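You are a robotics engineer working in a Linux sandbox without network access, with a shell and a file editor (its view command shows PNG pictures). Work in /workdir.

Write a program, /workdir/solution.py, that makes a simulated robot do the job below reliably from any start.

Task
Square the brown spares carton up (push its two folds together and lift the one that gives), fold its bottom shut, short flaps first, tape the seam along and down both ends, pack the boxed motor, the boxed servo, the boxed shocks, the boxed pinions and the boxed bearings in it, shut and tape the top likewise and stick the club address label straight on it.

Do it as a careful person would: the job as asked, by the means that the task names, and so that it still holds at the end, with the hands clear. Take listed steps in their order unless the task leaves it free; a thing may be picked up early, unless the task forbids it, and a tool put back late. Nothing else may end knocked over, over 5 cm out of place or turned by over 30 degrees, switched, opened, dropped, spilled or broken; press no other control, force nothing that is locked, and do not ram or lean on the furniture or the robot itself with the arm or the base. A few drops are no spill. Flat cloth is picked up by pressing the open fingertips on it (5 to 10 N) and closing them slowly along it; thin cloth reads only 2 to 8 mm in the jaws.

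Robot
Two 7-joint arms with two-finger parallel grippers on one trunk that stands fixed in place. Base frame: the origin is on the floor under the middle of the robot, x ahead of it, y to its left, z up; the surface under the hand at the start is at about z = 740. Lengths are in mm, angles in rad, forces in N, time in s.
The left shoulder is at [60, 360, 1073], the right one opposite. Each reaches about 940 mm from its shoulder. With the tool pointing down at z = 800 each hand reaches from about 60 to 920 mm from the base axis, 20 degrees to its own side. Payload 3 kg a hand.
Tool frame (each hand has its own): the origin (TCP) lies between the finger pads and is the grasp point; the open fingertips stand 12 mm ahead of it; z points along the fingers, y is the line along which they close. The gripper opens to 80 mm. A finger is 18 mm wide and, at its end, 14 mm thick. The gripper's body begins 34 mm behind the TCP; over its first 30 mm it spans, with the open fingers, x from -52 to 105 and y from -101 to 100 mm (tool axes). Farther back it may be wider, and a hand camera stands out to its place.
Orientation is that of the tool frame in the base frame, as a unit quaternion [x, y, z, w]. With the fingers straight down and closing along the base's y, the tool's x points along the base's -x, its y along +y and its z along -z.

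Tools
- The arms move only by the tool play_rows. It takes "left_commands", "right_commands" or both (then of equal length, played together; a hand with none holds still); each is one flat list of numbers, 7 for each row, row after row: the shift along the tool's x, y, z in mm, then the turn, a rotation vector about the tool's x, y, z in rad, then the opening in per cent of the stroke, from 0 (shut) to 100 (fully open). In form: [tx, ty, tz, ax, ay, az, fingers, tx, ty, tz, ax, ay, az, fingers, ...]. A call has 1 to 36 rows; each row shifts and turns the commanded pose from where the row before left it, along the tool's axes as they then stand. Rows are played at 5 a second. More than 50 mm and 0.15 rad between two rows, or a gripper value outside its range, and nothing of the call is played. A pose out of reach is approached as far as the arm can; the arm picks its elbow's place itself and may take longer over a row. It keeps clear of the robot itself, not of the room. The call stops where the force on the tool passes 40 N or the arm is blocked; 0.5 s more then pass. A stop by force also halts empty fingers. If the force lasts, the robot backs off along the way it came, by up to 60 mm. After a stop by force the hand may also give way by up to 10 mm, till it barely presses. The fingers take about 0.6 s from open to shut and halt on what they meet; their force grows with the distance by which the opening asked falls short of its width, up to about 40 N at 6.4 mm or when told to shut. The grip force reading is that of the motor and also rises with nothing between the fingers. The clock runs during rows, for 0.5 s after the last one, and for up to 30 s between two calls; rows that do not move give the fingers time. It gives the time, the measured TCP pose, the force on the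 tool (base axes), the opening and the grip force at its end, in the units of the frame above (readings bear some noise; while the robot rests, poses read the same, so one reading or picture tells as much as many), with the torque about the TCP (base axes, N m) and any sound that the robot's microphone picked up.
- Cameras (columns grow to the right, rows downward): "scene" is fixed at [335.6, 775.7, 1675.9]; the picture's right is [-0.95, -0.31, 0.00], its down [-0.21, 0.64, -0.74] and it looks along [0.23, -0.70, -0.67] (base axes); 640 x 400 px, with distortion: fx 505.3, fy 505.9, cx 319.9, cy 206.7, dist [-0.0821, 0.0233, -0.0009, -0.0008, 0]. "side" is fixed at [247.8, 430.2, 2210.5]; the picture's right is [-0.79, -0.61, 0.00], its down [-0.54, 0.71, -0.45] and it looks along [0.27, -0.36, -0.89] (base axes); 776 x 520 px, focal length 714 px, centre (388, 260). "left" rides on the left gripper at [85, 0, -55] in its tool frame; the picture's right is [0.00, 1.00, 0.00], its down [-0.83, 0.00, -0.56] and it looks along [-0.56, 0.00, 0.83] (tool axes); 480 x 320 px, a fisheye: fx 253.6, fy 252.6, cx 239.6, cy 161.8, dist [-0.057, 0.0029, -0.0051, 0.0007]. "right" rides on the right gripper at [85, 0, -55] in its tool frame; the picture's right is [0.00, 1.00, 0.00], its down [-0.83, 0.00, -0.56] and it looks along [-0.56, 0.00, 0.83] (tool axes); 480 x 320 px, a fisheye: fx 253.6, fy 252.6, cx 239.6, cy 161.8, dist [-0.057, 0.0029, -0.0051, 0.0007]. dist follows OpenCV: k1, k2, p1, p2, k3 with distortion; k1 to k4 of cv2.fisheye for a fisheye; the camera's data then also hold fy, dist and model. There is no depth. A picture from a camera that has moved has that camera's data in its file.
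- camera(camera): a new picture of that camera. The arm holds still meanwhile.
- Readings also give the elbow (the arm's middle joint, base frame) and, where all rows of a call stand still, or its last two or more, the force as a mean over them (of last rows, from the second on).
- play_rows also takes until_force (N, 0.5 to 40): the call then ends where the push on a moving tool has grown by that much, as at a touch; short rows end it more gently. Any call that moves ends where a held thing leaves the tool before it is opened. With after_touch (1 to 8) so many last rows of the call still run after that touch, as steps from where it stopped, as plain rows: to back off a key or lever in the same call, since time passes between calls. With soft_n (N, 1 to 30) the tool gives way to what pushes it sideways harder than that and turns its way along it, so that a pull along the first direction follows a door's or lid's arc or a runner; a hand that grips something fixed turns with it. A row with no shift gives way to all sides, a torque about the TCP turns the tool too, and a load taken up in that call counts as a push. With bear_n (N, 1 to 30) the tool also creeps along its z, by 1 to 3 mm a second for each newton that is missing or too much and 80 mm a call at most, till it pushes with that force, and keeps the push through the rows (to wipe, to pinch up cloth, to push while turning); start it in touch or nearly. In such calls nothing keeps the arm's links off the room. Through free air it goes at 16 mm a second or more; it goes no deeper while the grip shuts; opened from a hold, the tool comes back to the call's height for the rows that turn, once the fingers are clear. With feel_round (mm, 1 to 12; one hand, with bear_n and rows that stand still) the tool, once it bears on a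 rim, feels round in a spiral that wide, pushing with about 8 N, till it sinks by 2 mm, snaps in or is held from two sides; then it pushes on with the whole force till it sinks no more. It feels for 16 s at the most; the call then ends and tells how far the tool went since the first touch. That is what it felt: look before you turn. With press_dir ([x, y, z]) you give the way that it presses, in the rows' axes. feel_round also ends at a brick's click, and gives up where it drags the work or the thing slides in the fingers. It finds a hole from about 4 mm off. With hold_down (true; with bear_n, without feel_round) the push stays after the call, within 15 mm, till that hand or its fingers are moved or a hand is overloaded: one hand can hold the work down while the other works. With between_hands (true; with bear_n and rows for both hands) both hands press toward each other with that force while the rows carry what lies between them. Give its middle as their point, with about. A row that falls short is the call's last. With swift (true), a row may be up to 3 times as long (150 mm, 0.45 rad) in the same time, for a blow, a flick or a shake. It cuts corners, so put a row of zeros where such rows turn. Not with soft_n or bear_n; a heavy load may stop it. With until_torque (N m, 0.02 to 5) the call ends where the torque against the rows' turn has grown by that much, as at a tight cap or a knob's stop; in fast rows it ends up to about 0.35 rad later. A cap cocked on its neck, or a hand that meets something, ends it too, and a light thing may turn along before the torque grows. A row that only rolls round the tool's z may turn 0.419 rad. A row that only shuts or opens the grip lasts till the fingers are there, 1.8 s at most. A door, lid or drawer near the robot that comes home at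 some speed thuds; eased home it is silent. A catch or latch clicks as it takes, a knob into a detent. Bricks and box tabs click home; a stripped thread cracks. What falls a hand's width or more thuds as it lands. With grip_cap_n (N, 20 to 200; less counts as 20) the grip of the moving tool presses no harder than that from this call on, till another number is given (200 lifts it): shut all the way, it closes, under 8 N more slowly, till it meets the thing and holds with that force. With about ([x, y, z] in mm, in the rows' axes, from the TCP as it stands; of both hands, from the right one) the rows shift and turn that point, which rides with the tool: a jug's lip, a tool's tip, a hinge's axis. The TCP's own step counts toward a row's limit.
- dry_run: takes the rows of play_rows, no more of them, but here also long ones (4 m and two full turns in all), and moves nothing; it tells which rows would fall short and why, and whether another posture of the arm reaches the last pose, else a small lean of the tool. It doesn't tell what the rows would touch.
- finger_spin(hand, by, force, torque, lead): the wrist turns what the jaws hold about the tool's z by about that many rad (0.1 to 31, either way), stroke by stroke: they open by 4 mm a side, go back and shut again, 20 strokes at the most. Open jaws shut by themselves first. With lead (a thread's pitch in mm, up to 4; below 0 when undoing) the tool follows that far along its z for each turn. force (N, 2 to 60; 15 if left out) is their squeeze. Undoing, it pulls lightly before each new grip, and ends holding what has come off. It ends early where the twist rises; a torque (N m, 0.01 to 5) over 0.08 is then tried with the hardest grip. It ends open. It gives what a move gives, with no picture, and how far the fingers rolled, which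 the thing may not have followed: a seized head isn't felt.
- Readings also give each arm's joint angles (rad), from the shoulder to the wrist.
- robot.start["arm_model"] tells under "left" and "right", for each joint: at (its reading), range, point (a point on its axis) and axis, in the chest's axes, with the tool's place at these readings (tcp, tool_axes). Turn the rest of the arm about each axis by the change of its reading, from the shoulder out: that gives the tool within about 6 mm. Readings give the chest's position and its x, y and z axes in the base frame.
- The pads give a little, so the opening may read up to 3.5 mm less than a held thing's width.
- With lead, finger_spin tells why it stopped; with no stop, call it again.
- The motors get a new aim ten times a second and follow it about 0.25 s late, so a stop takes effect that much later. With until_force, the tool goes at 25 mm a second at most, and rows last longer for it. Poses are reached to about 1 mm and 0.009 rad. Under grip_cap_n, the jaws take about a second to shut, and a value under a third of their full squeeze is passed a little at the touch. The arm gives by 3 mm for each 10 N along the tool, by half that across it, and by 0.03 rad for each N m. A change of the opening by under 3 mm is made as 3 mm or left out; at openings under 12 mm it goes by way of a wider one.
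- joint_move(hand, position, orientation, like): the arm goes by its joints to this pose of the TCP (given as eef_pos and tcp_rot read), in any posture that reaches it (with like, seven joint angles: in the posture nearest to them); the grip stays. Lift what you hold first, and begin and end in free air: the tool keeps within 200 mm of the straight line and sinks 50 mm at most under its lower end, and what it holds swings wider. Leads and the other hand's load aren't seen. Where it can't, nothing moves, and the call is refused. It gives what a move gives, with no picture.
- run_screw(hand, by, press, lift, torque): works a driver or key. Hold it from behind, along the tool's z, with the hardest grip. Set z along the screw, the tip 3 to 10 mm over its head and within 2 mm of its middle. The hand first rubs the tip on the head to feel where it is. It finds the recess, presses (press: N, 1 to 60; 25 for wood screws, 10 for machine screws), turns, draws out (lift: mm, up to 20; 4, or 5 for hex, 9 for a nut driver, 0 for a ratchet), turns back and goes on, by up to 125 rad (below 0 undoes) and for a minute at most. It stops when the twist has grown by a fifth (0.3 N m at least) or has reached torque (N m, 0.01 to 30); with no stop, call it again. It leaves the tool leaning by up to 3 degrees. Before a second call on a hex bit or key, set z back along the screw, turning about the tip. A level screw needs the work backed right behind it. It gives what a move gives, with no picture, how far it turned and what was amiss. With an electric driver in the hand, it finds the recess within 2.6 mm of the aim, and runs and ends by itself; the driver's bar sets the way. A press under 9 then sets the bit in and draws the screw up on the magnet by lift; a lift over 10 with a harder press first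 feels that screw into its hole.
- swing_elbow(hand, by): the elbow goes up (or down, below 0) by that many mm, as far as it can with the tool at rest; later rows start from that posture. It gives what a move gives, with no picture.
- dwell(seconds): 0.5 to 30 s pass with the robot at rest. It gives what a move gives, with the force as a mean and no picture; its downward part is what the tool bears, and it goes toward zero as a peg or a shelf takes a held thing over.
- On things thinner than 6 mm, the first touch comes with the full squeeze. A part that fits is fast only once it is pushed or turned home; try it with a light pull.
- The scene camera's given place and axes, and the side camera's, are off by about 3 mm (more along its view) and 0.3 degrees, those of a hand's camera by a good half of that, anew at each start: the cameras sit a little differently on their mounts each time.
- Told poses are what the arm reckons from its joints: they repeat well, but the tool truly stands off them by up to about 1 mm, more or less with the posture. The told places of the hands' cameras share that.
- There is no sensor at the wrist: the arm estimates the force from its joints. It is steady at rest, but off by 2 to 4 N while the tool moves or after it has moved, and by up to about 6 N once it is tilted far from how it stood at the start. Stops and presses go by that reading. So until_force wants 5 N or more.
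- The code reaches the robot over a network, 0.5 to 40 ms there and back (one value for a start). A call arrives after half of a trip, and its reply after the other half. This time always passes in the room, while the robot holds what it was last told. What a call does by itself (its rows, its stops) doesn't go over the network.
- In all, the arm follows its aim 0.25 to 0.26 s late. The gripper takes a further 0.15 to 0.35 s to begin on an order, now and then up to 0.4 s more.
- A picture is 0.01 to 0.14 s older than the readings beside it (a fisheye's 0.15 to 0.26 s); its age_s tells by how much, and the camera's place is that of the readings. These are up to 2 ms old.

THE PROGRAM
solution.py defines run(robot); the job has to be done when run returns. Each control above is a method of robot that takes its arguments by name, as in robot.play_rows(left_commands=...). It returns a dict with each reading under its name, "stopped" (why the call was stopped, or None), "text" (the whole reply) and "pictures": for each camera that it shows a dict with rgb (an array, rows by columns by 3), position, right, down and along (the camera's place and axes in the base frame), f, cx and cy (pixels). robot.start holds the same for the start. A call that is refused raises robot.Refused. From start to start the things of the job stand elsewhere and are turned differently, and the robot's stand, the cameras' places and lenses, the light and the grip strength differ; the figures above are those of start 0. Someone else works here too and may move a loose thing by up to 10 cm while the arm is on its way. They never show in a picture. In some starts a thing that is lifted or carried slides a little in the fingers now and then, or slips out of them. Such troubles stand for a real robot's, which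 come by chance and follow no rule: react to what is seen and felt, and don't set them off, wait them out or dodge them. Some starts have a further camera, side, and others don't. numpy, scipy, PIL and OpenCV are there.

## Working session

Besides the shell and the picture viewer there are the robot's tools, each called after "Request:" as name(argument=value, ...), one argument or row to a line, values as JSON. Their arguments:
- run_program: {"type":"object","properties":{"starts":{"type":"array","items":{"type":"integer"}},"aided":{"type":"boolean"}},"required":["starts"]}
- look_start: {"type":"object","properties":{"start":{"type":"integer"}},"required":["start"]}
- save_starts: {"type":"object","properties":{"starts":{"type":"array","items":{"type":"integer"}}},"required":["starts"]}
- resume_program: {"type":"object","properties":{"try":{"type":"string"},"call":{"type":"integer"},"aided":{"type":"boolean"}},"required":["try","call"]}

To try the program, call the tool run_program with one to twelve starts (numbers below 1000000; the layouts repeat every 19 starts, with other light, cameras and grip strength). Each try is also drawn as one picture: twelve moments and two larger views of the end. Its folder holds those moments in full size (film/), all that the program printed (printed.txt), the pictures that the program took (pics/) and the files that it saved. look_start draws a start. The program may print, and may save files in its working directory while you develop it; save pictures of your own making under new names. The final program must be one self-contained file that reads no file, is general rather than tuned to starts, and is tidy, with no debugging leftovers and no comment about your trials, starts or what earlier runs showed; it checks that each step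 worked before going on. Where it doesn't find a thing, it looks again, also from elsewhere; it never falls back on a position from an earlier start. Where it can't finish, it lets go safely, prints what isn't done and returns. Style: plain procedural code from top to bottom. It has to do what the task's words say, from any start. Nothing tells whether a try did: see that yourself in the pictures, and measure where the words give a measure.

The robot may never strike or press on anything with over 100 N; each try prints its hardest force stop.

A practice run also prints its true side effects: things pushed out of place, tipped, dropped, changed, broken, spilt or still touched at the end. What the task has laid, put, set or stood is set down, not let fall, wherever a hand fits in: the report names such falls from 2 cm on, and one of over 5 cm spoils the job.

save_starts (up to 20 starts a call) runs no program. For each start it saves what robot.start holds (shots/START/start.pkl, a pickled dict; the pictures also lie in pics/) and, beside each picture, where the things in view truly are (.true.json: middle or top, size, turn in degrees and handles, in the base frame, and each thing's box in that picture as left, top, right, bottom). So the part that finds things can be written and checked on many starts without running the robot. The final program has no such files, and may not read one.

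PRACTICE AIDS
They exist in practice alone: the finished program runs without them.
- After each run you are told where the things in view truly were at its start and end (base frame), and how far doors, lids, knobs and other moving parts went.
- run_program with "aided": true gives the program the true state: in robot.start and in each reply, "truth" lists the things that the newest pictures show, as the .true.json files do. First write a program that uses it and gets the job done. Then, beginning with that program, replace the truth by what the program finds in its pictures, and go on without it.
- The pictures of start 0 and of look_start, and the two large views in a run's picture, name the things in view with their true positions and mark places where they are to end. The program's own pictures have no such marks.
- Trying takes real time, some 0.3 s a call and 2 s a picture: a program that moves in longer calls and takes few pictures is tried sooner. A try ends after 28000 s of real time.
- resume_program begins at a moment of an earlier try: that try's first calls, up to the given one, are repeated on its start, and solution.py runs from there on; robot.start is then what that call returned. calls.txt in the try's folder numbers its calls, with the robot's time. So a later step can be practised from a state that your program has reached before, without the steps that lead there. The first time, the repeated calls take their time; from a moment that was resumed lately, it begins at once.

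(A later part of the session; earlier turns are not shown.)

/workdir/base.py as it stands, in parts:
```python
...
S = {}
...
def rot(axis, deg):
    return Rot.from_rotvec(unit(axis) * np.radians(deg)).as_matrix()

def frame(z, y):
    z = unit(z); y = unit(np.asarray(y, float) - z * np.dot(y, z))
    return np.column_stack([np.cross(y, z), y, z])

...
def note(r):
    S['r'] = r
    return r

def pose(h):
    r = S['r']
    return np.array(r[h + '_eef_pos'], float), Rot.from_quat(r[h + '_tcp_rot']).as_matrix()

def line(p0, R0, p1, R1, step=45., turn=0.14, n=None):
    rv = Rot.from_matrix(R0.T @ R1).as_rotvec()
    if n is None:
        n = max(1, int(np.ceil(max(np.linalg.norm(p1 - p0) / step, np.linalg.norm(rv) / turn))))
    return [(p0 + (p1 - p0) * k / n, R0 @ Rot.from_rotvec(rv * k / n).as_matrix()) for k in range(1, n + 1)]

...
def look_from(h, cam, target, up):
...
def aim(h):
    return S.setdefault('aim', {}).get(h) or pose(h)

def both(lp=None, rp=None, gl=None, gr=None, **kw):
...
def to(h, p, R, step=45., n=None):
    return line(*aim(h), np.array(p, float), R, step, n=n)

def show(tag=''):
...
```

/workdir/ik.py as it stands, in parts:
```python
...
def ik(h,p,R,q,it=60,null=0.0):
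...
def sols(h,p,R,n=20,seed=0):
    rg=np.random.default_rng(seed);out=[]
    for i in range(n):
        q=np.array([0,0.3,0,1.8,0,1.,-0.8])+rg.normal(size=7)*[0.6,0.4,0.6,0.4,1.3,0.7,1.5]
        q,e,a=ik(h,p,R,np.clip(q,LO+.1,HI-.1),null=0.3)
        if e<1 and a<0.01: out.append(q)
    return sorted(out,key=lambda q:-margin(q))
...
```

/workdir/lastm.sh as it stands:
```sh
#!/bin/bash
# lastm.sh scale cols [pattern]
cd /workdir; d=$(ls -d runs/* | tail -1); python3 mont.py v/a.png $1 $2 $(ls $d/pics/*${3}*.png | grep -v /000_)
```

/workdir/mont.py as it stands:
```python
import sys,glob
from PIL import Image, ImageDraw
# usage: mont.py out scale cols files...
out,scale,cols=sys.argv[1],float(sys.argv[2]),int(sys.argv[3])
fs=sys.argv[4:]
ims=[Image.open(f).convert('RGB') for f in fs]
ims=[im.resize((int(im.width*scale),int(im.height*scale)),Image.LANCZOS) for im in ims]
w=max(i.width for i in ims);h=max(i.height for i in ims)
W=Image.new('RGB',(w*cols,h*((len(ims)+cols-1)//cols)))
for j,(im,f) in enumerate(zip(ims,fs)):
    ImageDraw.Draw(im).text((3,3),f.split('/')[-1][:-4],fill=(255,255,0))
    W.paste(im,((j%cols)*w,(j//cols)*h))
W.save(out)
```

Request:
run_program(
  starts=[0],
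  aided=true,
)

```text
start 0: the program ran to its end; ended at 43 s after 26 calls; force stops 0; side effects: none; picture: runs/008_start0/film.png
truly, at the start (base frame, mm): brown spares carton middle [579.0, -102.0, 742.0], turned -98.0 degrees; boxed motor middle [764.0, 147.0, 760.0], turned 52.0 degrees; brown spares carton inside top [535.0, -96.0, 813.0], turned -98.0 degrees; boxed servo middle [583.0, 72.0, 753.0], turned -121.0 degrees; boxed shocks middle [799.0, -30.0, 751.0], turned -124.0 degrees; boxed pinions middle [690.0, 38.0, 750.0], turned 177.0 degrees; boxed bearings middle [499.0, 125.0, 752.0], turned -94.0 degrees; club address label middle [870.0, 179.0, 815.0], turned -86.0 degrees; front left buggy wheel middle [583.0, 675.0, 802.0], turned to -0.0 degrees (shut 0.0, open 360.0); brown spares carton back wall middle [560.0, -240.0, 751.0], turned to 178.0 degrees (shut 90.0, open 0.0); brown spares carton back top flap middle [646.0, -252.0, 751.0], turned to 0.0 degrees (shut 90.0, open 0.0); brown spares carton back bottom flap middle [475.0, -229.0, 751.0], turned to 0.0 degrees (shut 90.0, open 0.0); gold thumb nut middle [562.0, 577.0, 746.0], turned -90.0 degrees; brown spares carton left wall middle [583.0, -72.0, 748.0], turned to 2.0 degrees (shut 90.0, open 0.0); brown spares carton front top flap middle [665.0, -113.0, 742.0], turned to 0.0 degrees (shut 90.0, open 0.0); brown spares carton left top flap middle [665.0, -83.0, 748.0], turned to 0.0 degrees (shut 90.0, open 0.0)
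truly, at the end (base frame, mm): brown spares carton middle [579.0, -102.0, 742.0], turned -98.0 degrees; boxed motor middle [764.0, 147.0, 760.0], turned 52.0 degrees; brown spares carton inside top [534.0, -96.0, 813.0], turned -98.0 degrees; boxed servo middle [583.0, 72.0, 753.0], turned -121.0 degrees; boxed shocks middle [799.0, -30.0, 751.0], turned -124.0 degrees; boxed pinions middle [690.0, 38.0, 750.0], turned 177.0 degrees; boxed bearings middle [499.0, 125.0, 752.0], turned -94.0 degrees; club address label middle [870.0, 179.0, 815.0], turned -86.0 degrees; brown spares carton left wall middle [583.0, -72.0, 748.0], turned to 2.0 degrees (shut 90.0, open 0.0); brown spares carton right wall middle [556.0, -271.0, 744.0], turned to 2.0 degrees (shut 90.0, open 0.0); brown spares carton back wall middle [560.0, -241.0, 751.0], turned to 178.0 degrees (shut 90.0, open 0.0); brown spares carton left top flap middle [664.0, -83.0, 748.0], turned to 0.0 degrees (shut 90.0, open 0.0); brown spares carton left bottom flap middle [501.0, -61.0, 748.0], turned to 0.0 degrees (shut 90.0, open 0.0); brown spares carton right top flap middle [637.0, -282.0, 744.0], turned to -0.0 degrees (shut 90.0, open 0.0); brown spares carton right bottom flap middle [474.0, -260.0, 744.0], turned to -0.0 degrees (shut 90.0, open 0.0); brown spares carton back top flap middle [645.0, -252.0, 751.0], turned to 0.0 degrees (shut 90.0, open 0.0)
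truly, parts that move: front left buggy wheel turns from 0 (shut) to 360 (open) degrees: -0 at the start, -0 to -0 on the way, -0 at the end; brown spares carton back wall turns from 90 (shut) to 0 (open) degrees: 178 at the start, 169.1 to 178 on the way, 178 at the end; brown spares carton back top flap turns from 90 (shut) to 0 (open) degrees: 0 at the start, 0 to 0 on the way, 0 at the end; brown spares carton back bottom flap turns from 90 (shut) to 0 (open) degrees: 0 at the start, 0 to 0 on the way, 0 at the end; brown spares carton left wall turns from 90 (shut) to 0 (open) degrees: 2 at the start, 2 to 10.9 on the way, 2 at the end; brown spares carton front top flap turns from 90 (shut) to 0 (open) degrees: 0 at the start, 0 to 0 on the way, 0 at the end; brown spares carton left top flap turns from 90 (shut) to 0 (open) degrees: 0 at the start, 0 to 0 on the way, 0 at the end; brown spares carton left bottom flap turns from 90 (shut) to 0 (open) degrees: 0 at the start, 0 to 0 on the way, 0 at the end
3.5 9.5 11 C[580, -102, 742] y-98 t0 lw=2 bw=178 ltf=0 lbf=0 Ktf=0 ftf=0 fbf=0 Kbf=0 | L [1.6, 11.0, 0.2] R [-2.7, -12.7, 0.9]
8 C[580, -102, 744] y-98 t1 lw=2 bw=178 ltf=0 lbf=0 ftf=0 fbf=0 Ktf=0 Kbf=0 | L [1.4, 11.5, 0.5] R [-0.5, -12.6, 1.4]
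20 C[580, -101, 748] y-98 t3 lw=2 bw=177 ltf=0 lbf=0 ftf=0 fbf=0 Ktf=0 Kbf=0 | L [1.5, 11.7, 0.0] R [-1.3, -12.4, 0.5]
A15 C[580, -101, 751] y-98 t2 lw=2 bw=178 ltf=0 lbf=0 Ktf=0 Kbf=0 ftf=0 fbf=0 | L [0.4, 10.2, -3.0] R [-3.6, -11.7, 2.0]
off C[579, -102, 742] y-98 t0 lw=2 bw=178 ltf=0 lbf=0 Kbf=0 Ktf=0 ftf=0 fbf=0 | L [-0.3, -1.9, 0.3] R [0.2, 0.8, 1.0]
3.5 9.5 15 C[580, -102, 742] y-98 t0 lw=2 bw=177 ltf=0 lbf=0 Ktf=0 ftf=0 fbf=0 Kbf=0 | L [1.0, 19.1, 2.5] R [-2.7, -17.9, 2.4]
8 C[580, -102, 742] y-98 t0 lw=5 bw=174 ltf=0 lbf=0 Ktf=0 ftf=0 fbf=0 Kbf=0 | L [0.2, 19.0, 2.8] R [-1.3, -18.2, 3.4]
20 C[580, -102, 742] y-98 t0 lw=10 bw=169 ltf=0 lbf=0 Ktf=0 ftf=0 Kbf=0 fbf=0 | L [0.6, 18.1, 1.8] R [-1.6, -17.2, 1.8]
A15 C[580, -102, 748] y-98 t4 lw=5 bw=174 ltf=0 lbf=0 Ktf=0 Kbf=0 ftf=0 fbf=0 | L [2.6, 16.2, -2.3] R [-2.5, -18.4, 1.5]
off C[579, -102, 742] y-98 t0 lw=2 bw=178 ltf=0 lbf=0 ftf=0 fbf=0 Ktf=0 Kbf=0 | L [-0.3, -1.0, -0.4] R [-0.6, -1.2, 2.1]
3.5 9.5 18 C[581, -102, 742] y-98 t0 lw=2 bw=177 ltf=0 lbf=0 ftf=0 Ktf=0 fbf=0 Kbf=0 | L [1.3, 24.3, 3.3] R [-3.2, -22.1, 3.3]
8 C[581, -102, 742] y-98 t0 lw=5 bw=174 ltf=0 lbf=0 ftf=0 Ktf=0 Kbf=0 fbf=0 | L [1.5, 24.2, 3.2] R [-3.9, -24.4, 0.6]
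20 C[581, -102, 742] y-98 t0 lw=10 bw=169 ltf=0 lbf=0 Ktf=0 ftf=0 Kbf=0 fbf=0 | L [1.9, 23.5, 3.2] R [-2.7, -21.4, 2.8]
A15 C[581, -101, 749] y-98 t4 lw=6 bw=173 ltf=0 lbf=0 Ktf=0 Kbf=0 ftf=0 fbf=0 | L [3.2, 22.7, -1.4] R [-4.3, -24.6, 2.7]
off C[579, -102, 742] y-98 t0 lw=2 bw=178 ltf=0 lbf=0 Ktf=0 ftf=0 Kbf=0 fbf=0 | L [0.3, -0.4, 0.0] R [0.6, -0.5, 0.1]
```

```bash
cd /workdir; cat > exp.py <<'EOF'
def run(robot):
    S['robot'] = robot
    note(robot.start)
    O = np.array([579,-102,740.]); a=np.radians(-97.7)
    u = np.array([np.cos(a),np.sin(a),0]); v=np.cross(Z,u)
    def RL(l): return rot(v,-l)@frame(-Z, v)
    RR = rot(v,10)@frame(-Z, -v)
    def tcp(pt,R): return pt - R@np.array([-9,0,12.])
    A = O-100*u; B=O+240*u; C=O+100*u+4*Z
    a0=tcp(A-6*u+3.5*Z,RL(10)); b0=tcp(B+6*u+9.5*Z,RR)
    both(to('left',a0+100*Z,RL(10)),to('right',b0+100*Z,RR),60,60)
    both(to('left',a0,RL(10),20),to('right',b0,RR,20),60,60)
    def pose_at(t):
        d=np.interp(t,[0,15,35],[11,11,0])
        lean=np.interp(t,[0,40,70],[10,10,20])
        r=np.radians(t)
        b=C+140*(np.cos(r)*u+np.sin(r)*Z)+(4*np.sin(r)-d)*u+np.interp(t,[0,25,60],[0.5,0.5,-14])*Z
        aa=A+(d-4*np.sin(r))*u+(0.4+18*np.sin(np.radians(lean)))*Z
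        return (tcp(aa,RL(lean)),RL(lean)),(tcp(b,RR),RR)
    def sweep(t0,t1,st=3):
        ts=np.linspace(t0,t1,int(abs(t1-t0)/st)+2)[1:]
        both([pose_at(t)[0] for t in ts],[pose_at(t)[1] for t in ts],60,60); show('t=%d'%t1)
    l,r=pose_at(2)
    both(to('left',*l,3),to('right',*r,3),60,60); show('sq')
    sweep(2,20,1.5); sweep(20,40); sweep(40,65)
    def off():
        p,R=aim('right'); both(None,to('right',p+90*u,R,10),60,60); show('off')
        note(robot.dwell(seconds=4)); show('4s')
        robot.camera(camera='side')
        both(None,to('right',p,R,10),60,60); show('on')
    off(); sweep(65,90); off(); sweep(90,110); robot.camera(camera='side');  off(); sweep(110,125); off()
EOF
cat base.py exp.py > solution.py
```

```text
(no output)
```

Request:
run_program(
  starts=[0],
  aided=true,
)

```text
start 0: the program ran to its end; ended at 58 s after 26 calls; force stops 0; side effects: none; picture: runs/009_start0/film.png
truly, at the start (base frame, mm): brown spares carton middle [579.0, -102.0, 742.0], turned -98.0 degrees; boxed motor middle [764.0, 147.0, 760.0], turned 52.0 degrees; brown spares carton inside top [535.0, -96.0, 813.0], turned -98.0 degrees; boxed servo middle [583.0, 72.0, 753.0], turned -121.0 degrees; boxed shocks middle [799.0, -30.0, 751.0], turned -124.0 degrees; boxed pinions middle [690.0, 38.0, 750.0], turned 177.0 degrees; boxed bearings middle [499.0, 125.0, 752.0], turned -94.0 degrees; club address label middle [870.0, 179.0, 815.0], turned -86.0 degrees; front left buggy wheel middle [583.0, 675.0, 802.0], turned to -0.0 degrees (shut 0.0, open 360.0); brown spares carton back wall middle [560.0, -240.0, 751.0], turned to 178.0 degrees (shut 90.0, open 0.0); brown spares carton back top flap middle [646.0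, -252.0, 751.0], turned to 0.0 degrees (shut 90.0, open 0.0); brown spares carton back bottom flap middle [475.0, -229.0, 751.0], turned to 0.0 degrees (shut 90.0, open 0.0); gold thumb nut middle [562.0, 577.0, 746.0], turned -90.0 degrees; brown spares carton left wall middle [583.0, -72.0, 748.0], turned to 2.0 degrees (shut 90.0, open 0.0); brown spares carton front top flap middle [665.0, -113.0, 742.0], turned to 0.0 degrees (shut 90.0, open 0.0); brown spares carton left top flap middle [665.0, -83.0, 748.0], turned to 0.0 degrees (shut 90.0, open 0.0)
truly, at the end (base frame, mm): brown spares carton middle [579.0, -101.0, 742.0], turned -98.0 degrees; boxed motor middle [764.0, 147.0, 760.0], turned 52.0 degrees; brown spares carton inside top [535.0, -95.0, 813.0], turned -98.0 degrees; boxed servo middle [583.0, 72.0, 753.0], turned -121.0 degrees; boxed shocks middle [799.0, -30.0, 751.0], turned -124.0 degrees; boxed pinions middle [690.0, 38.0, 750.0], turned 177.0 degrees; boxed bearings middle [499.0, 125.0, 752.0], turned -94.0 degrees; club address label middle [870.0, 179.0, 815.0], turned -86.0 degrees; brown spares carton left wall middle [584.0, -67.0, 769.0], turned to 19.2 degrees (shut 90.0, open 0.0); brown spares carton left bottom flap middle [502.0, -56.0, 769.0], turned to 0.0 degrees (shut 90.0, open 0.0); brown spares carton left top flap middle [665.0, -78.0, 769.0], turned to 0.0 degrees (shut 90.0, open 0.0); brown spares carton back wall middle [561.0, -232.0, 792.0], turned to 160.8 degrees (shut 90.0, open 0.0); brown spares carton front bottom flap middle [493.0, -90.0, 742.0], turned to 0.1 degrees (shut 90.0, open 0.0); brown spares carton front top flap middle [664.0, -113.0, 742.0], turned to 0.1 degrees (shut 90.0, open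 0.0); brown spares carton back top flap middle [647.0, -244.0, 792.0], turned to 0.0 degrees (shut 90.0, open 0.0); brown spares carton back bottom flap middle [476.0, -221.0, 792.0], turned to 0.0 degrees (shut 90.0, open 0.0)
truly, parts that move: front left buggy wheel turns from 0 (shut) to 360 (open) degrees: -0 at the start, -0 to -0 on the way, -0 at the end; brown spares carton back wall turns from 90 (shut) to 0 (open) degrees: 178 at the start, 120.4 to 178 on the way, 160.8 at the end; brown spares carton back top flap turns from 90 (shut) to 0 (open) degrees: 0 at the start, 0 to 0 on the way, 0 at the end; brown spares carton back bottom flap turns from 90 (shut) to 0 (open) degrees: 0 at the start, 0 to 0 on the way, 0 at the end; brown spares carton left wall turns from 90 (shut) to 0 (open) degrees: 2 at the start, 2 to 59.6 on the way, 19.2 at the end; brown spares carton front top flap turns from 90 (shut) to 0 (open) degrees: 0 at the start, 0 to 0.1 on the way, 0.1 at the end; brown spares carton left top flap turns from 90 (shut) to 0 (open) degrees: 0 at the start, 0 to 0 on the way, 0 at the end; brown spares carton left bottom flap turns from 90 (shut) to 0 (open) degrees: 0 at the start, 0 to 0 on the way, 0 at the end
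sq C[581, -102, 742] y-98 t0 lw=2 bw=177 lbf=0 ltf=0 Ktf=0 fbf=0 ftf=0 Kbf=0 | L [1.9, 21.9, 2.6] R [-1.4, -22.1, -0.1]
t=20 C[580, -103, 742] y-98 t0 lw=20 bw=159 lbf=0 ltf=0 Ktf=0 Kbf=0 fbf=0 ftf=0 | L [1.7, 15.0, 1.3] R [-2.3, -12.6, 4.2]
t=40 C[580, -99, 745] y-98 t2 lw=32 lbf=0 bw=147 ltf=0 Ktf=0 Kbf=0 fbf=0 ftf=0 | L [1.2, 3.0, -0.2] R [-1.7, -6.5, 1.6]
t=65 C[580, -97, 743] y-98 t1 lw=59 lbf=0 ltf=0 bw=120 Ktf=0 Kbf=0 fbf=0 ftf=0 | L [-0.8, 5.3, -2.4] R [-3.1, -12.4, 16.1]
off C[579, -101, 742] y-98 t0 lw=19 lbf=0 ltf=0 fbf=0 ftf=0 bw=160 Ktf=0 Kbf=0 | L [0.2, 0.9, 0.4] R [-1.4, -0.9, 0.5]
4s C[579, -101, 742] y-98 t0 lw=19 lbf=0 ltf=0 fbf=0 ftf=0 bw=160 Ktf=0 Kbf=0 | L [0.2, 0.9, 0.4] R [-1.5, -1.0, 0.5]
on C[579, -101, 742] y-98 t0 lw=19 bw=160 lbf=0 ltf=0 Ktf=0 Kbf=0 rbf=0 fbf=0 | L [0.2, 0.8, 0.5] R [0.2, -0.2, -1.1]
t=90 C[579, -101, 742] y-98 t0 lw=19 bw=160 lbf=0 ltf=0 Ktf=0 Kbf=0 fbf=0 ftf=0 | L [-0.8, -1.0, -0.1] R [-0.8, 0.2, 0.1]
off C[579, -101, 742] y-98 t0 lw=19 bw=160 lbf=0 ltf=0 Ktf=0 Kbf=0 fbf=0 ftf=0 | L [-0.8, -0.9, -0.2] R [-0.7, -1.3, 0.8]
4s C[579, -101, 742] y-98 t0 lw=19 bw=160 lbf=0 ltf=0 Ktf=0 Kbf=0 fbf=0 ftf=0 | L [-0.8, -0.9, -0.1] R [-0.7, -1.4, 0.7]
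on C[579, -101, 742] y-98 t0 lw=19 bw=160 lbf=0 ltf=0 Ktf=0 Kbf=0 fbf=0 ftf=0 | L [-1.1, -0.3, -0.1] R [1.5, -1.5, 1.3]
t=110 C[579, -101, 742] y-98 t0 lw=19 bw=160 lbf=0 ltf=0 Ktf=0 Kbf=0 fbf=0 ftf=0 | L [-1.3, -0.2, -0.4] R [-0.3, 0.1, 1.1]
off C[579, -101, 742] y-98 t0 lw=19 bw=160 lbf=0 ltf=0 Ktf=0 Kbf=0 rbf=0 fbf=0 | L [-1.3, -0.6, -0.3] R [1.7, 0.8, 0.1]
4s C[579, -101, 742] y-98 t0 lw=19 bw=160 lbf=0 ltf=0 Ktf=0 Kbf=0 rbf=0 fbf=0 | L [-1.2, -0.7, -0.2] R [0.5, 0.4, 0.1]
on C[579, -101, 742] y-98 t0 lw=19 bw=160 lbf=0 ltf=0 Ktf=0 Kbf=0 fbf=0 ftf=0 | L [-1.2, -0.6, -0.2] R [0.1, -0.5, 2.4]
t=125 C[579, -101, 742] y-98 t0 lw=19 lbf=0 ltf=0 bw=160 fbf=0 ftf=0 Ktf=0 Kbf=0 | L [-1.3, -0.7, -0.2] R [-1.0, -1.8, 1.3]
off C[579, -101, 742] y-98 t0 bw=160 lw=19 Ktf=0 Kbf=0 lbf=0 ltf=0 rbf=0 fbf=0 | L [-1.2, -0.6, -0.2] R [-0.8, -1.5, 1.7]
4s C[579, -101, 742] y-98 t0 bw=160 lw=19 Ktf=0 Kbf=0 lbf=0 ltf=0 rbf=0 fbf=0 | L [-1.2, -0.6, -0.2] R [-0.1, -1.5, 1.0]
on C[579, -101, 742] y-98 t0 lw=19 lbf=0 ltf=0 bw=160 fbf=0 ftf=0 Ktf=0 Kbf=0 | L [-0.7, -0.5, -0.1] R [-1.8, -0.4, 2.0]
```

```bash
cd /workdir; cat > vis.py <<'EOF'
import numpy as np, cv2, json
from PIL import Image
def load(path):
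    path=path[:-4] if path.endswith('.png') else path
    c=json.load(open(path+'.json')); c['rgb']=np.array(Image.open(path+'.png').convert('RGB')); return c
def project(c, P):
    P=np.asarray(P,float)
    q=(P-c['position'])@np.array([c['right'],c['down'],c['along']],float).T
    d=c.get('dist',[0]*5)
    if c.get('model')=='fisheye':
        r=np.maximum(np.hypot(q[...,0],q[...,1]),1e-9); t=np.arctan2(r,q[...,2]); t2=t*t
        k=t*(1+t2*(d[0]+t2*(d[1]+t2*(d[2]+t2*d[3]))))/r
        x,y=q[...,0]*k,q[...,1]*k
    else:
        z=np.maximum(q[...,2],1e-3); a,b=q[...,0]/z,q[...,1]/z; r2=a*a+b*b
        k=1+r2*(d[0]+r2*(d[1]+r2*d[4]))
        x=a*k+2*d[2]*a*b+d[3]*(r2+2*a*a); y=b*k+d[2]*(r2+2*b*b)+2*d[3]*a*b
    return np.stack([c['cx']+c['f']*x,c['cy']+c.get('fy',c['f'])*y],-1)
def ray(c,uv):
    K=np.array([[c['f'],0,c['cx']],[0,c.get('fy',c['f']),c['cy']],[0,0,1]])
    uv=np.array(uv,float).reshape(-1,1,2)
    if c.get('model')=='fisheye': n=cv2.fisheye.undistortPoints(uv,K,np.array(c['dist'],float))
    else: n=cv2.undistortPoints(uv,K,np.array(c.get('dist',[0]*5),float))
    d=np.c_[n.reshape(-1,2),np.ones(len(n))]@np.array([c['right'],c['down'],c['along']],float)
    return d/np.linalg.norm(d,axis=1)[:,None]
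def ortho(c,o,ex,ey,xr,yr,res):
    xs=np.arange(xr[0],xr[1],res); ys=np.arange(yr[1],yr[0],-res)
    P=np.array(o,float)+xs[None,:,None]*np.array(ex)+ys[:,None,None]*np.array(ey)
    uv=project(c,P).astype(np.float32)
    return cv2.remap(c['rgb'],uv[...,0],uv[...,1],cv2.INTER_CUBIC)
def grid(im,xr,yr,res,st=20):
    im=im.copy(); ov=im.copy()
    for x in range(int(np.ceil(xr[0]/st))*st,int(xr[1]),st):
        i=int(round((x-xr[0])/res)); cv2.line(ov,(i,0),(i,im.shape[0]),(0,255,255),1)
    for y in range(int(np.ceil(yr[0]/st))*st,int(yr[1]),st):
        j=int(round((yr[1]-y)/res)); cv2.line(ov,(0,j),(im.shape[1],j),(0,255,255),1)
    im=cv2.addWeighted(im,.8,ov,.2,0)
    for x in range(int(np.ceil(xr[0]/st))*st,int(xr[1]),st):
        cv2.putText(im,str(x),(int((x-xr[0])/res)+1,10),0,.35,(255,255,0),1)
    for y in range(int(np.ceil(yr[0]/st))*st,int(yr[1]),st):
        cv2.putText(im,str(y),(0,int((yr[1]-y)/res)-1),0,.35,(255,255,0),1)
    return im
def save(p,im): Image.fromarray(im).save(p)
EOF
cat > exp.py <<'EOF'
def run(robot):
    S['robot'] = robot
    note(robot.start)
    G=np.array([614,-438,769.]); a=np.radians(10); gx=np.array([np.cos(a),np.sin(a),0]); gy=np.cross(Z,gx)
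    def shot(cam, target, up):
        p, R = look_from('right', G+cam[0]*gx+cam[1]*gy+cam[2]*Z, G+target[0]*gx+target[1]*gy, up)
        p0,R0=aim('right')
        both(None,to('right',p+50*Z,R),100,100)
        r=both(None,to('right',p,R),100,100)
        robot.camera(camera='right')
        print(np.round(p), r['right_eef_pos'])
    shot([10,0,260],[10,0],-gx)
    shot([-90,-30,200],[-90,-30],-gx)
    shot([130,-35,160],[130,-35],-gx)
    shot([140,40,130],[135,-35],gy)
    shot([140,120,110],[135,-35],gy)
    shot([135,-90,130],[135,-35],-gy)
EOF
cat base.py exp.py > solution.py
```

```text
(no output)
```

Request:
run_program(
  starts=[10],
)

```text
start 10: the program ran to its end; ended at 22 s after 18 calls; force stops 0; side effects: none; picture: runs/010_start10/film.png
truly, at the start (base frame, mm): brown spares carton middle [553.0, -124.0, 742.0], turned -63.0 degrees; boxed motor middle [727.0, 60.0, 760.0], turned 171.0 degrees; brown spares carton inside top [514.0, -144.0, 813.0], turned -63.0 degrees; boxed servo middle [440.0, 106.0, 753.0], turned -46.0 degrees; boxed shocks middle [598.0, 118.0, 751.0], turned 62.0 degrees; boxed pinions middle [520.0, 60.0, 750.0], turned 74.0 degrees; boxed bearings middle [832.0, -16.0, 752.0], turned 159.0 degrees; club address label middle [824.0, 118.0, 815.0], turned -69.0 degrees; brown spares carton back bottom flap middle [541.0, -288.0, 751.0], turned to 0.0 degrees (shut 90.0, open 0.0); blue battery strap middle [598.0, 205.0, 747.0], turned 0.0 degrees; brown spares carton right bottom flap middle [558.0, -313.0, 744.0], turned to -0.0 degrees (shut 90.0, open 0.0); long stick pack middle [578.0, 269.0, 752.0], turned 0.0 degrees; rear left buggy wheel middle [533.0, 365.0, 802.0],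 turned to -0.0 degrees (shut 0.0, open 360.0); brown spares carton back wall middle [618.0, -248.0, 751.0], turned to 178.0 degrees (shut 90.0, open 0.0); red tape gun middle [614.0, -438.0, 769.0], turned 10.0 degrees; brown spares carton front bottom flap middle [477.0, -164.0, 742.0], turned to 0.0 degrees (shut 90.0, open 0.0)
truly, at the end (base frame, mm): brown spares carton middle [553.0, -124.0, 742.0], turned -63.0 degrees; boxed motor middle [727.0, 60.0, 760.0], turned 171.0 degrees; brown spares carton inside top [514.0, -144.0, 813.0], turned -63.0 degrees; boxed servo middle [440.0, 106.0, 753.0], turned -46.0 degrees; boxed shocks middle [598.0, 118.0, 751.0], turned 62.0 degrees; boxed pinions middle [520.0, 60.0, 750.0], turned 74.0 degrees; boxed bearings middle [832.0, -16.0, 752.0], turned 159.0 degrees; club address label middle [824.0, 118.0, 815.0], turned -69.0 degrees; red tape gun middle [614.0, -438.0, 769.0], turned 10.0 degrees; yellow capped oil middle [586.0, -582.0, 791.0], turned -90.0 degrees; purple capped oil middle [636.0, -610.0, 791.0], turned -90.0 degrees; brown spares carton right wall middle [632.0, -275.0, 744.0], turned to 2.0 degrees (shut 90.0, open 0.0); brown spares carton right bottom flap middle [558.0, -313.0, 744.0], turned to -0.0 degrees (shut 90.0, open 0.0); brown spares carton right top flap middle [705.0, -237.0, 744.0], turned to -0.0 degrees (shut 90.0, open 0.0); brown spares carton back wall middle [618.0, -248.0, 751.0], turned to 178.0 degrees (shut 90.0, open 0.0); pit caddy middle [638.0, -638.0, 760.0], turned -90.0 degrees
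truly, parts that move: brown spares carton back bottom flap turns from 90 (shut) to 0 (open) degrees: 0 at the start, 0 to 0 on the way, 0 at the end; brown spares carton right bottom flap turns from 90 (shut) to 0 (open) degrees: -0 at the start, -0 to -0 on the way, -0 at the end; rear left buggy wheel turns from 0 (shut) to 360 (open) degrees: -0 at the start, -0 to -0 on the way, -0 at the end; brown spares carton back wall turns from 90 (shut) to 0 (open) degrees: 178 at the start, 178 to 178 on the way, 178 at the end; brown spares carton front bottom flap turns from 90 (shut) to 0 (open) degrees: 0 at the start, 0 to 0 on the way, 0 at the end; brown spares carton right wall turns from 90 (shut) to 0 (open) degrees: 2 at the start, 2 to 2 on the way, 2 at the end; brown spares carton right top flap turns from 90 (shut) to 0 (open) degrees: -0 at the start, -0 to -0 on the way, -0 at the end; brown spares carton back top flap turns from 90 (shut) to 0 (open) degrees: 0 at the start, 0 to 0 on the way, 0 at the end
[ 663. -429.  936.] [662.2, -429.2, 937.6]
[ 569. -476.  876.] [569.1, -476.6, 875.8]
[ 787. -443.  836.] [735.0, -451.3, 833.5]
[ 757. -454.  838.] [705.1, -462.4, 835.6]
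[ 747. -393.  857.] [695.7, -400.6, 854.5]
[ 750. -432.  828.] [698.5, -439.5, 825.9]
```

```bash
cd /workdir; ./lastm.sh 1.8 2
```

```text
(no output)
```

View /workdir/v/a.png

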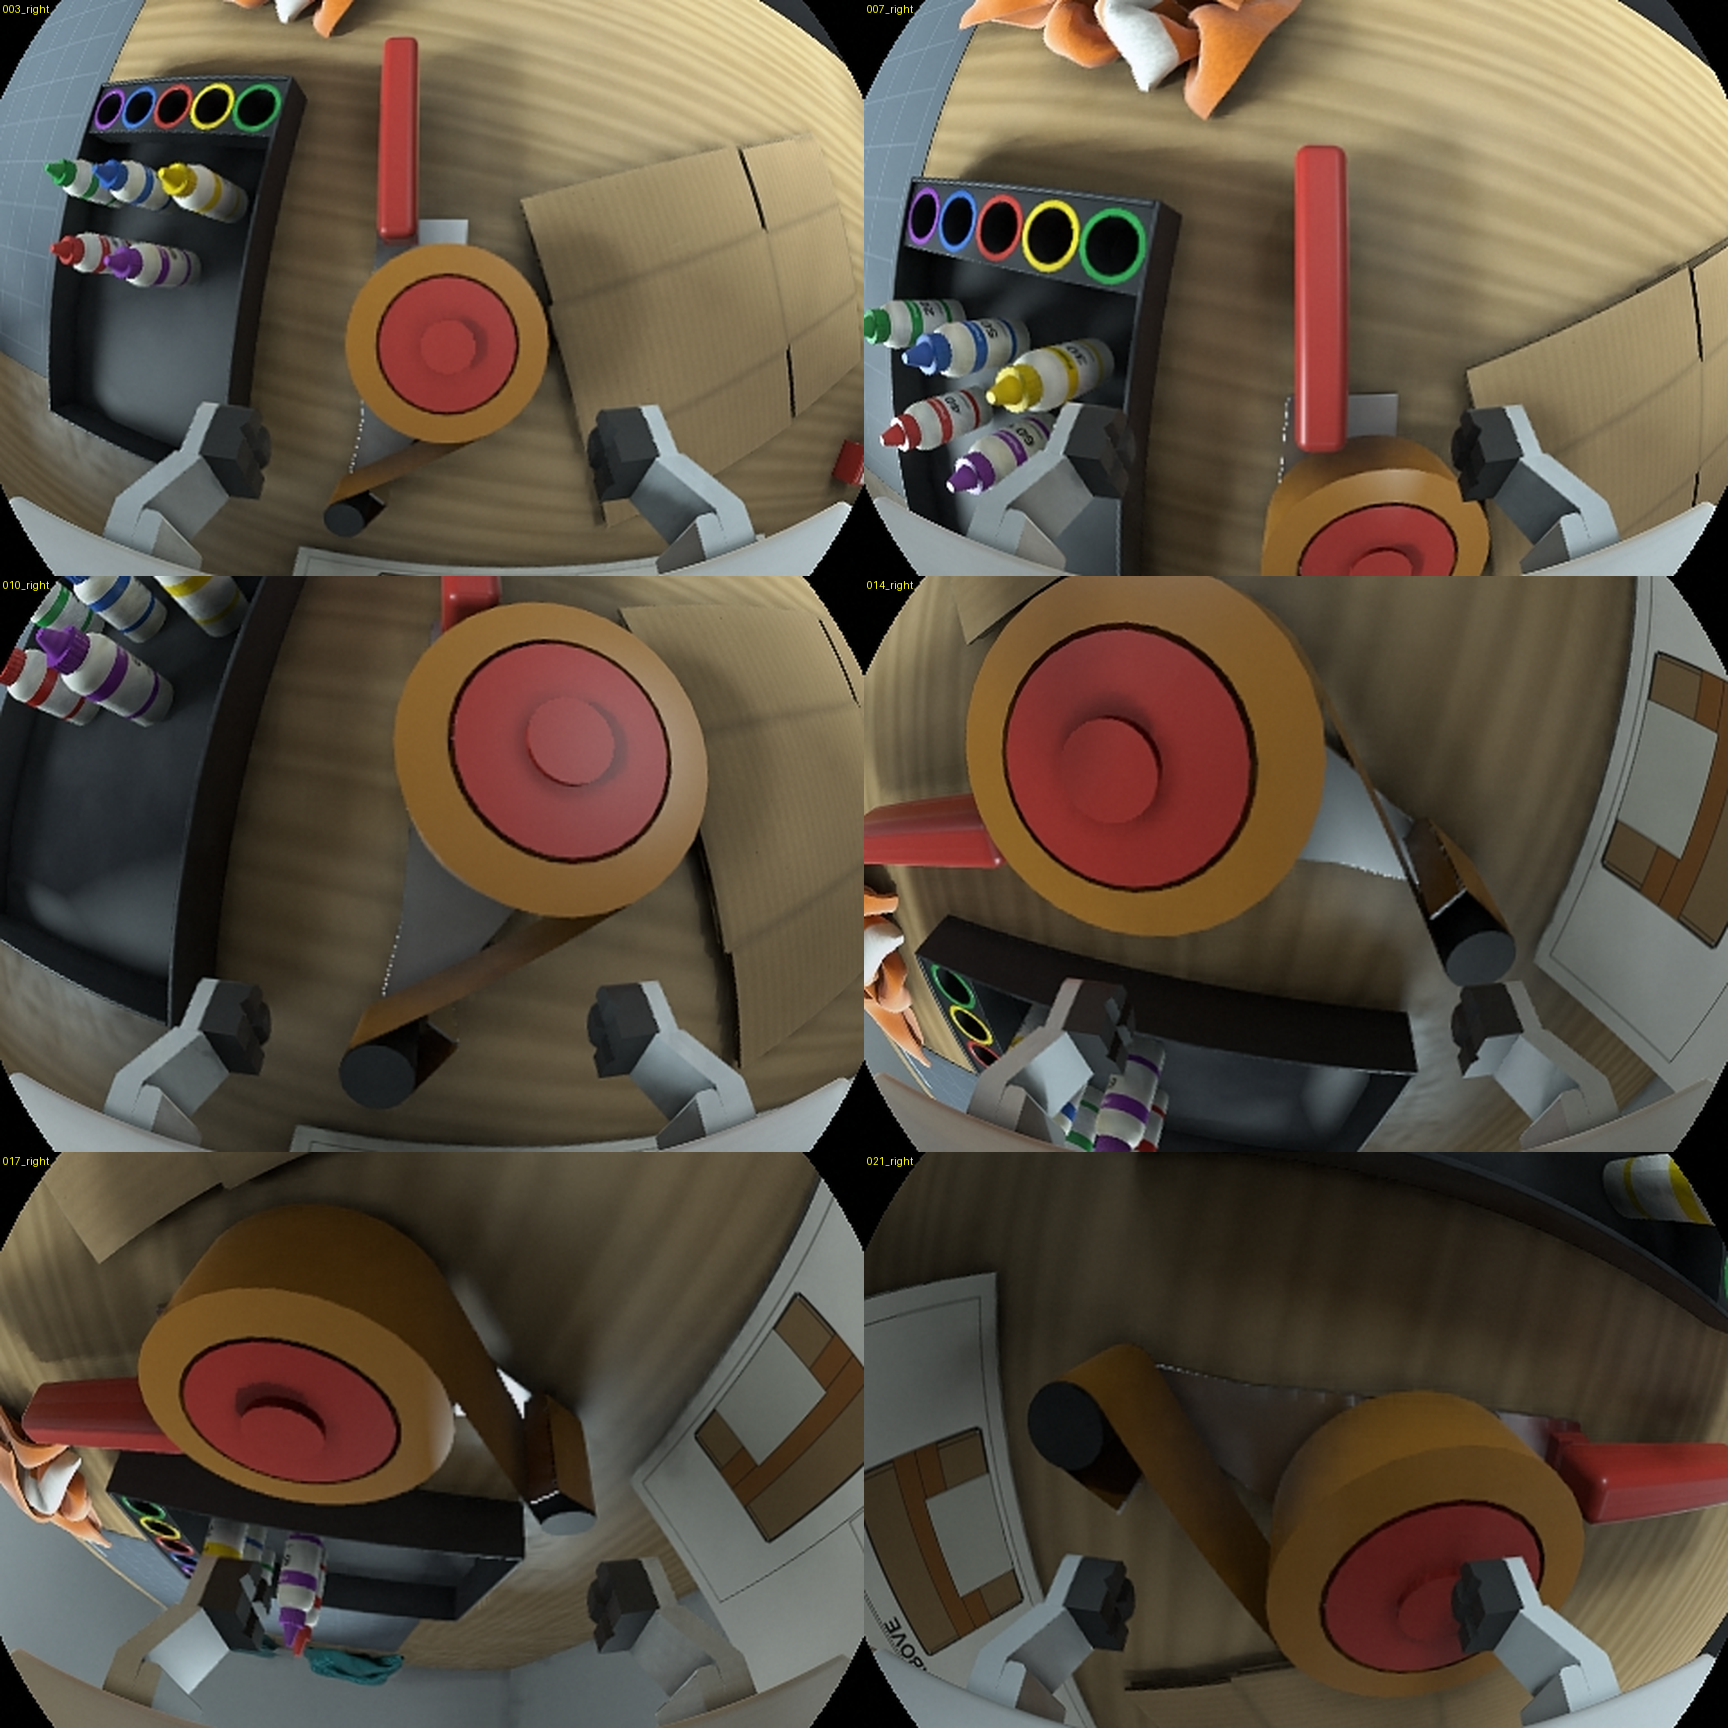

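```bash
cd /workdir; cat > t.py <<'EOF'
from vis import *
a=np.radians(10); gx=np.array([np.cos(a),np.sin(a),0]); gy=np.array([-gx[1],gx[0],0])
d='runs/010_start10/pics/'
A=grid(ortho(load(d+'003_right'),[614,-438,793],gx,gy,(-170,170),(-80,80),.25),(-170,170),(-80,80),.25)
B=[grid(ortho(load(d+n+'_right'),[614,-438,z],gx,gy,(90,175),(-80,20),.1875),(90,175),(-80,20),.1875,10) for n,z in (('010',793),('014',793),('021',793))]
B=np.hstack(B)[:,:A.shape[1]]
save('v/a.png',np.vstack([A,(255*(B/255)**.7).astype(np.uint8)]))
def tri(obs):
    M=np.zeros((3,3));b=np.zeros(3)
    for n,uv in obs:
        c=load(d+n+'_right');r=ray(c,[np.array(uv)/1.8-.25])[0];Q=np.eye(3)-np.outer(r,r);M+=Q;b+=Q@c['position']
    p=np.linalg.solve(M,b)-[614,-438,0];return np.round([p@gx,p@gy,p[2]],1)
print('roller',tri([('003',(344,519)),('010',(378,1076-576)),('014',(1479-864,958-576)),('017',(565,1522-1152)),('021',(1065-864,1424-1152))]))
print('knob',tri([('003',(448,346)),('010',(571,741-576)),('014',(1110-864,769-576)),('017',(280,1434-1152))]))
EOF
python3 t.py
```

```text
roller [144.  -51.9 792.3]
knob [ 37.8   8.8 793.6]
```

View /workdir/v/a.png

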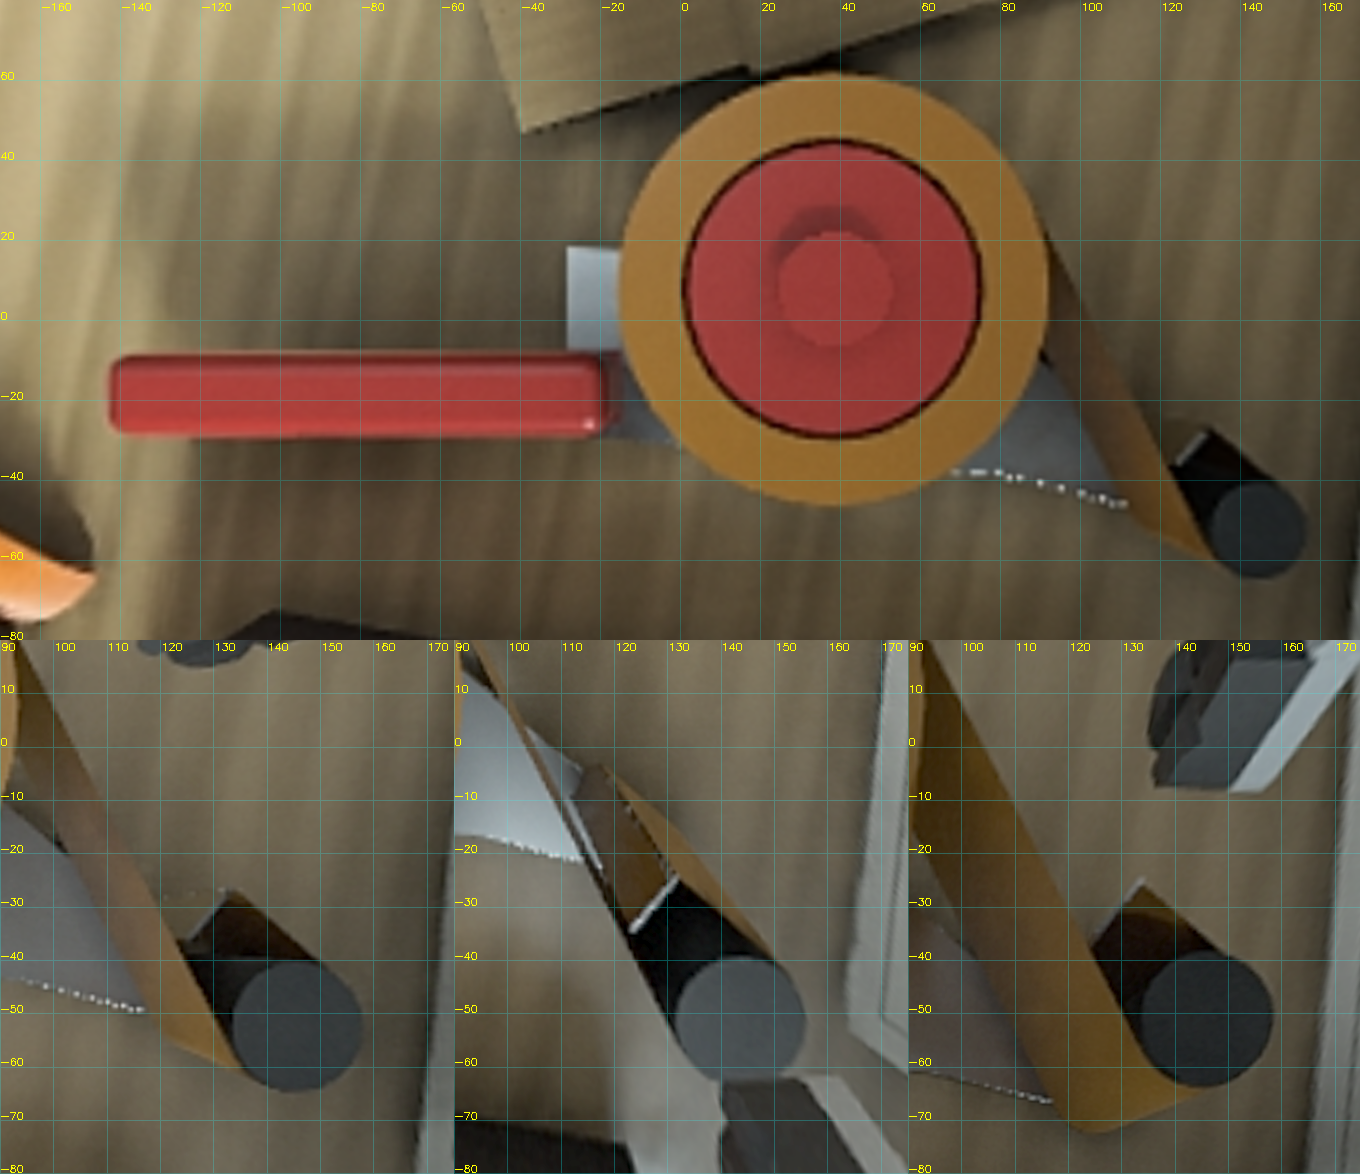

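```bash
cd /workdir
cat >> base.py <<'EOF'

def jmove(h, p, R, like=None):
    a = dict(hand=h, position=[float(x) for x in p], orientation=[float(x) for x in Rot.from_matrix(R).as_quat()])
    if like is not None:
        a['like'] = [float(x) for x in like]
    r = note(S['robot'].joint_move(**a))
    S.setdefault('aim', {})[h] = (np.array(p, float), R)
    if r['stopped']:
        print('JSTOP', r['stopped'][:150]); S['aim'][h] = pose(h)
    return r
def st(h, tag=''):
    r = S['r']; p, R = pose(h); q, Q = aim(h)
    print(tag, h[0], 'err', np.round(p - q, 1), np.round(np.degrees(Rot.from_matrix(R @ Q.T).as_rotvec()), 1), 'F', r[h + '_wrist_force'], 'T', r[h + '_ft_torque'], 'w', r[h + '_gripper_width'], r.get('sound', r.get('heard', '')))
EOF
cat > t.py <<'EOF'
from ik import *
from base import *
for p,psi in (([660,-100,1060],-90),([500,-100,1100],-60),([300,-100,936],-35),([350,-100,870],-35),([720,-100,990],-90)):
    R=rot(Y,-(psi+90))@frame(Y,X)
    s=sols('right',np.array(p,float),R,30)
    print(p,psi,np.round(R[:,0],2),[np.round(q,1).tolist() for q in s[:3]])
EOF
python3 t.py
cat > exp.py <<'EOF'
def run(robot):
    S['robot'] = robot
    note(robot.start)
    G=np.array([674,-398,769.]); a=np.radians(10); gx=np.array([np.cos(a),np.sin(a),0]); gy=np.cross(Z,gx)
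    Rg=frame(-Z,gy); pg=G-42*gx-19*gy-2*Z
    both(None,to('right',pg+80*Z,Rg),100,70)
    both(None,to('right',pg,Rg,15),100,70); st('right','down')
    robot.camera(camera='right')
    both(None,[aim('right')],100,0); both(None,[aim('right')]*3,100,0); st('right','shut'); print(S['r']['text'])
    both(None,to('right',pg+150*Z,Rg,10),100,0); st('right','up')
    robot.camera(camera='right')
    RO=np.array([-186,-33,0.])
    def gun(c,psi):
        R=rot(Y,-(psi+90))@frame(Y,X)
        return np.array(c,float)-R@RO,R
    both(None,to('right',pg+300*Z,Rg,30),100,0)
    both(None,to('right',*gun([640,-220,850],-70),30),100,0); st('right','vert'); print(S['r']['right_joint angles'])
    robot.camera(camera='right')
    RL=rot(X,-25)@frame(-Z,-X)
    both(to('left',[550,-40,850],RL),None,100,0)
    both(to('left',[550,-40,765],RL,10),None,100,0,until_force=8)
    both(to('left',aim('left')[0]-4*Z,RL,10),None,100,0); st('left')
    robot.camera(camera='left'); robot.camera(camera='scene')
    both(None,to('right',*gun([640,-220,780],-70),20),100,0); st('right','near')
    both(None,to('right',*gun([640,-220,750],-70),2),100,0,until_force=5); st('right','touch')
    p,R=aim('right'); c=p+R@RO; print(c)
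    c=c-3*Z
    both(None,to('right',*gun(c,-70),2),100,0); st('right','press')
    robot.camera(camera='left')
    for k in range(3):
        c=c-50*X
        both(None,to('right',*gun(c,-70),5),100,0); st('right','pull')
    robot.camera(camera='left'); robot.camera(camera='scene')
    for psi in (-100,-120,-135,-145,-155):
        both(None,to('right',*gun(c,psi),8),100,0); st('right','tilt %d'%psi)
    robot.camera(camera='left')
    both(None,to('right',*gun(c+60*Z-20*X,-155),5),100,0); st('right','off')
    robot.camera(camera='left'); robot.camera(camera='scene')
EOF
cat base.py exp.py > solution.py
```

```text
[660, -100, 1060] -90 [0. 0. 1.] [[-0.1, 0.4, 0.3, 1.9, 1.6, 1.4, 0.8], [-0.2, 0.4, 0.3, 1.9, 1.6, 1.4, 0.8], [-0.0, 0.4, 0.1, 1.9, 1.6, 1.5, 0.8]]
[500, -100, 1100] -60 [-0.5   0.    0.87] [[1.1, -0.1, -0.9, 2.5, 1.6, 1.4, 0.2], [0.7, -0.1, -0.6, 2.5, 1.7, 1.4, 0.2], [0.6, -0.1, -0.4, 2.5, 1.7, 1.5, 0.2]]
[300, -100, 936] -35 [-0.82  0.    0.57] [[-1.3, 0.3, 1.5, 2.9, 1.7, 1.2, -0.8], [-0.4, 0.0, 0.6, 3.0, 1.8, 1.5, -0.8], [-0.3, 0.0, 0.6, 3.0, 1.8, 1.5, -0.8]]
[350, -100, 870] -35 [-0.82  0.    0.57] [[-0.9, 0.7, 0.9, 2.7, 1.5, 1.0, -0.9], [-0.5, 0.5, 0.6, 2.7, 1.6, 1.3, -0.9], [-0.3, 0.4, 0.5, 2.7, 1.7, 1.4, -0.9]]
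[720, -100, 990] -90 [0. 0. 1.] [[0.1, 0.7, -0.0, 1.6, 1.7, 1.5, 0.8], [0.2, 0.7, -0.1, 1.6, 1.7, 1.5, 0.8], [0.0, 0.7, 0.1, 1.6, 1.6, 1.5, 0.8]]
```

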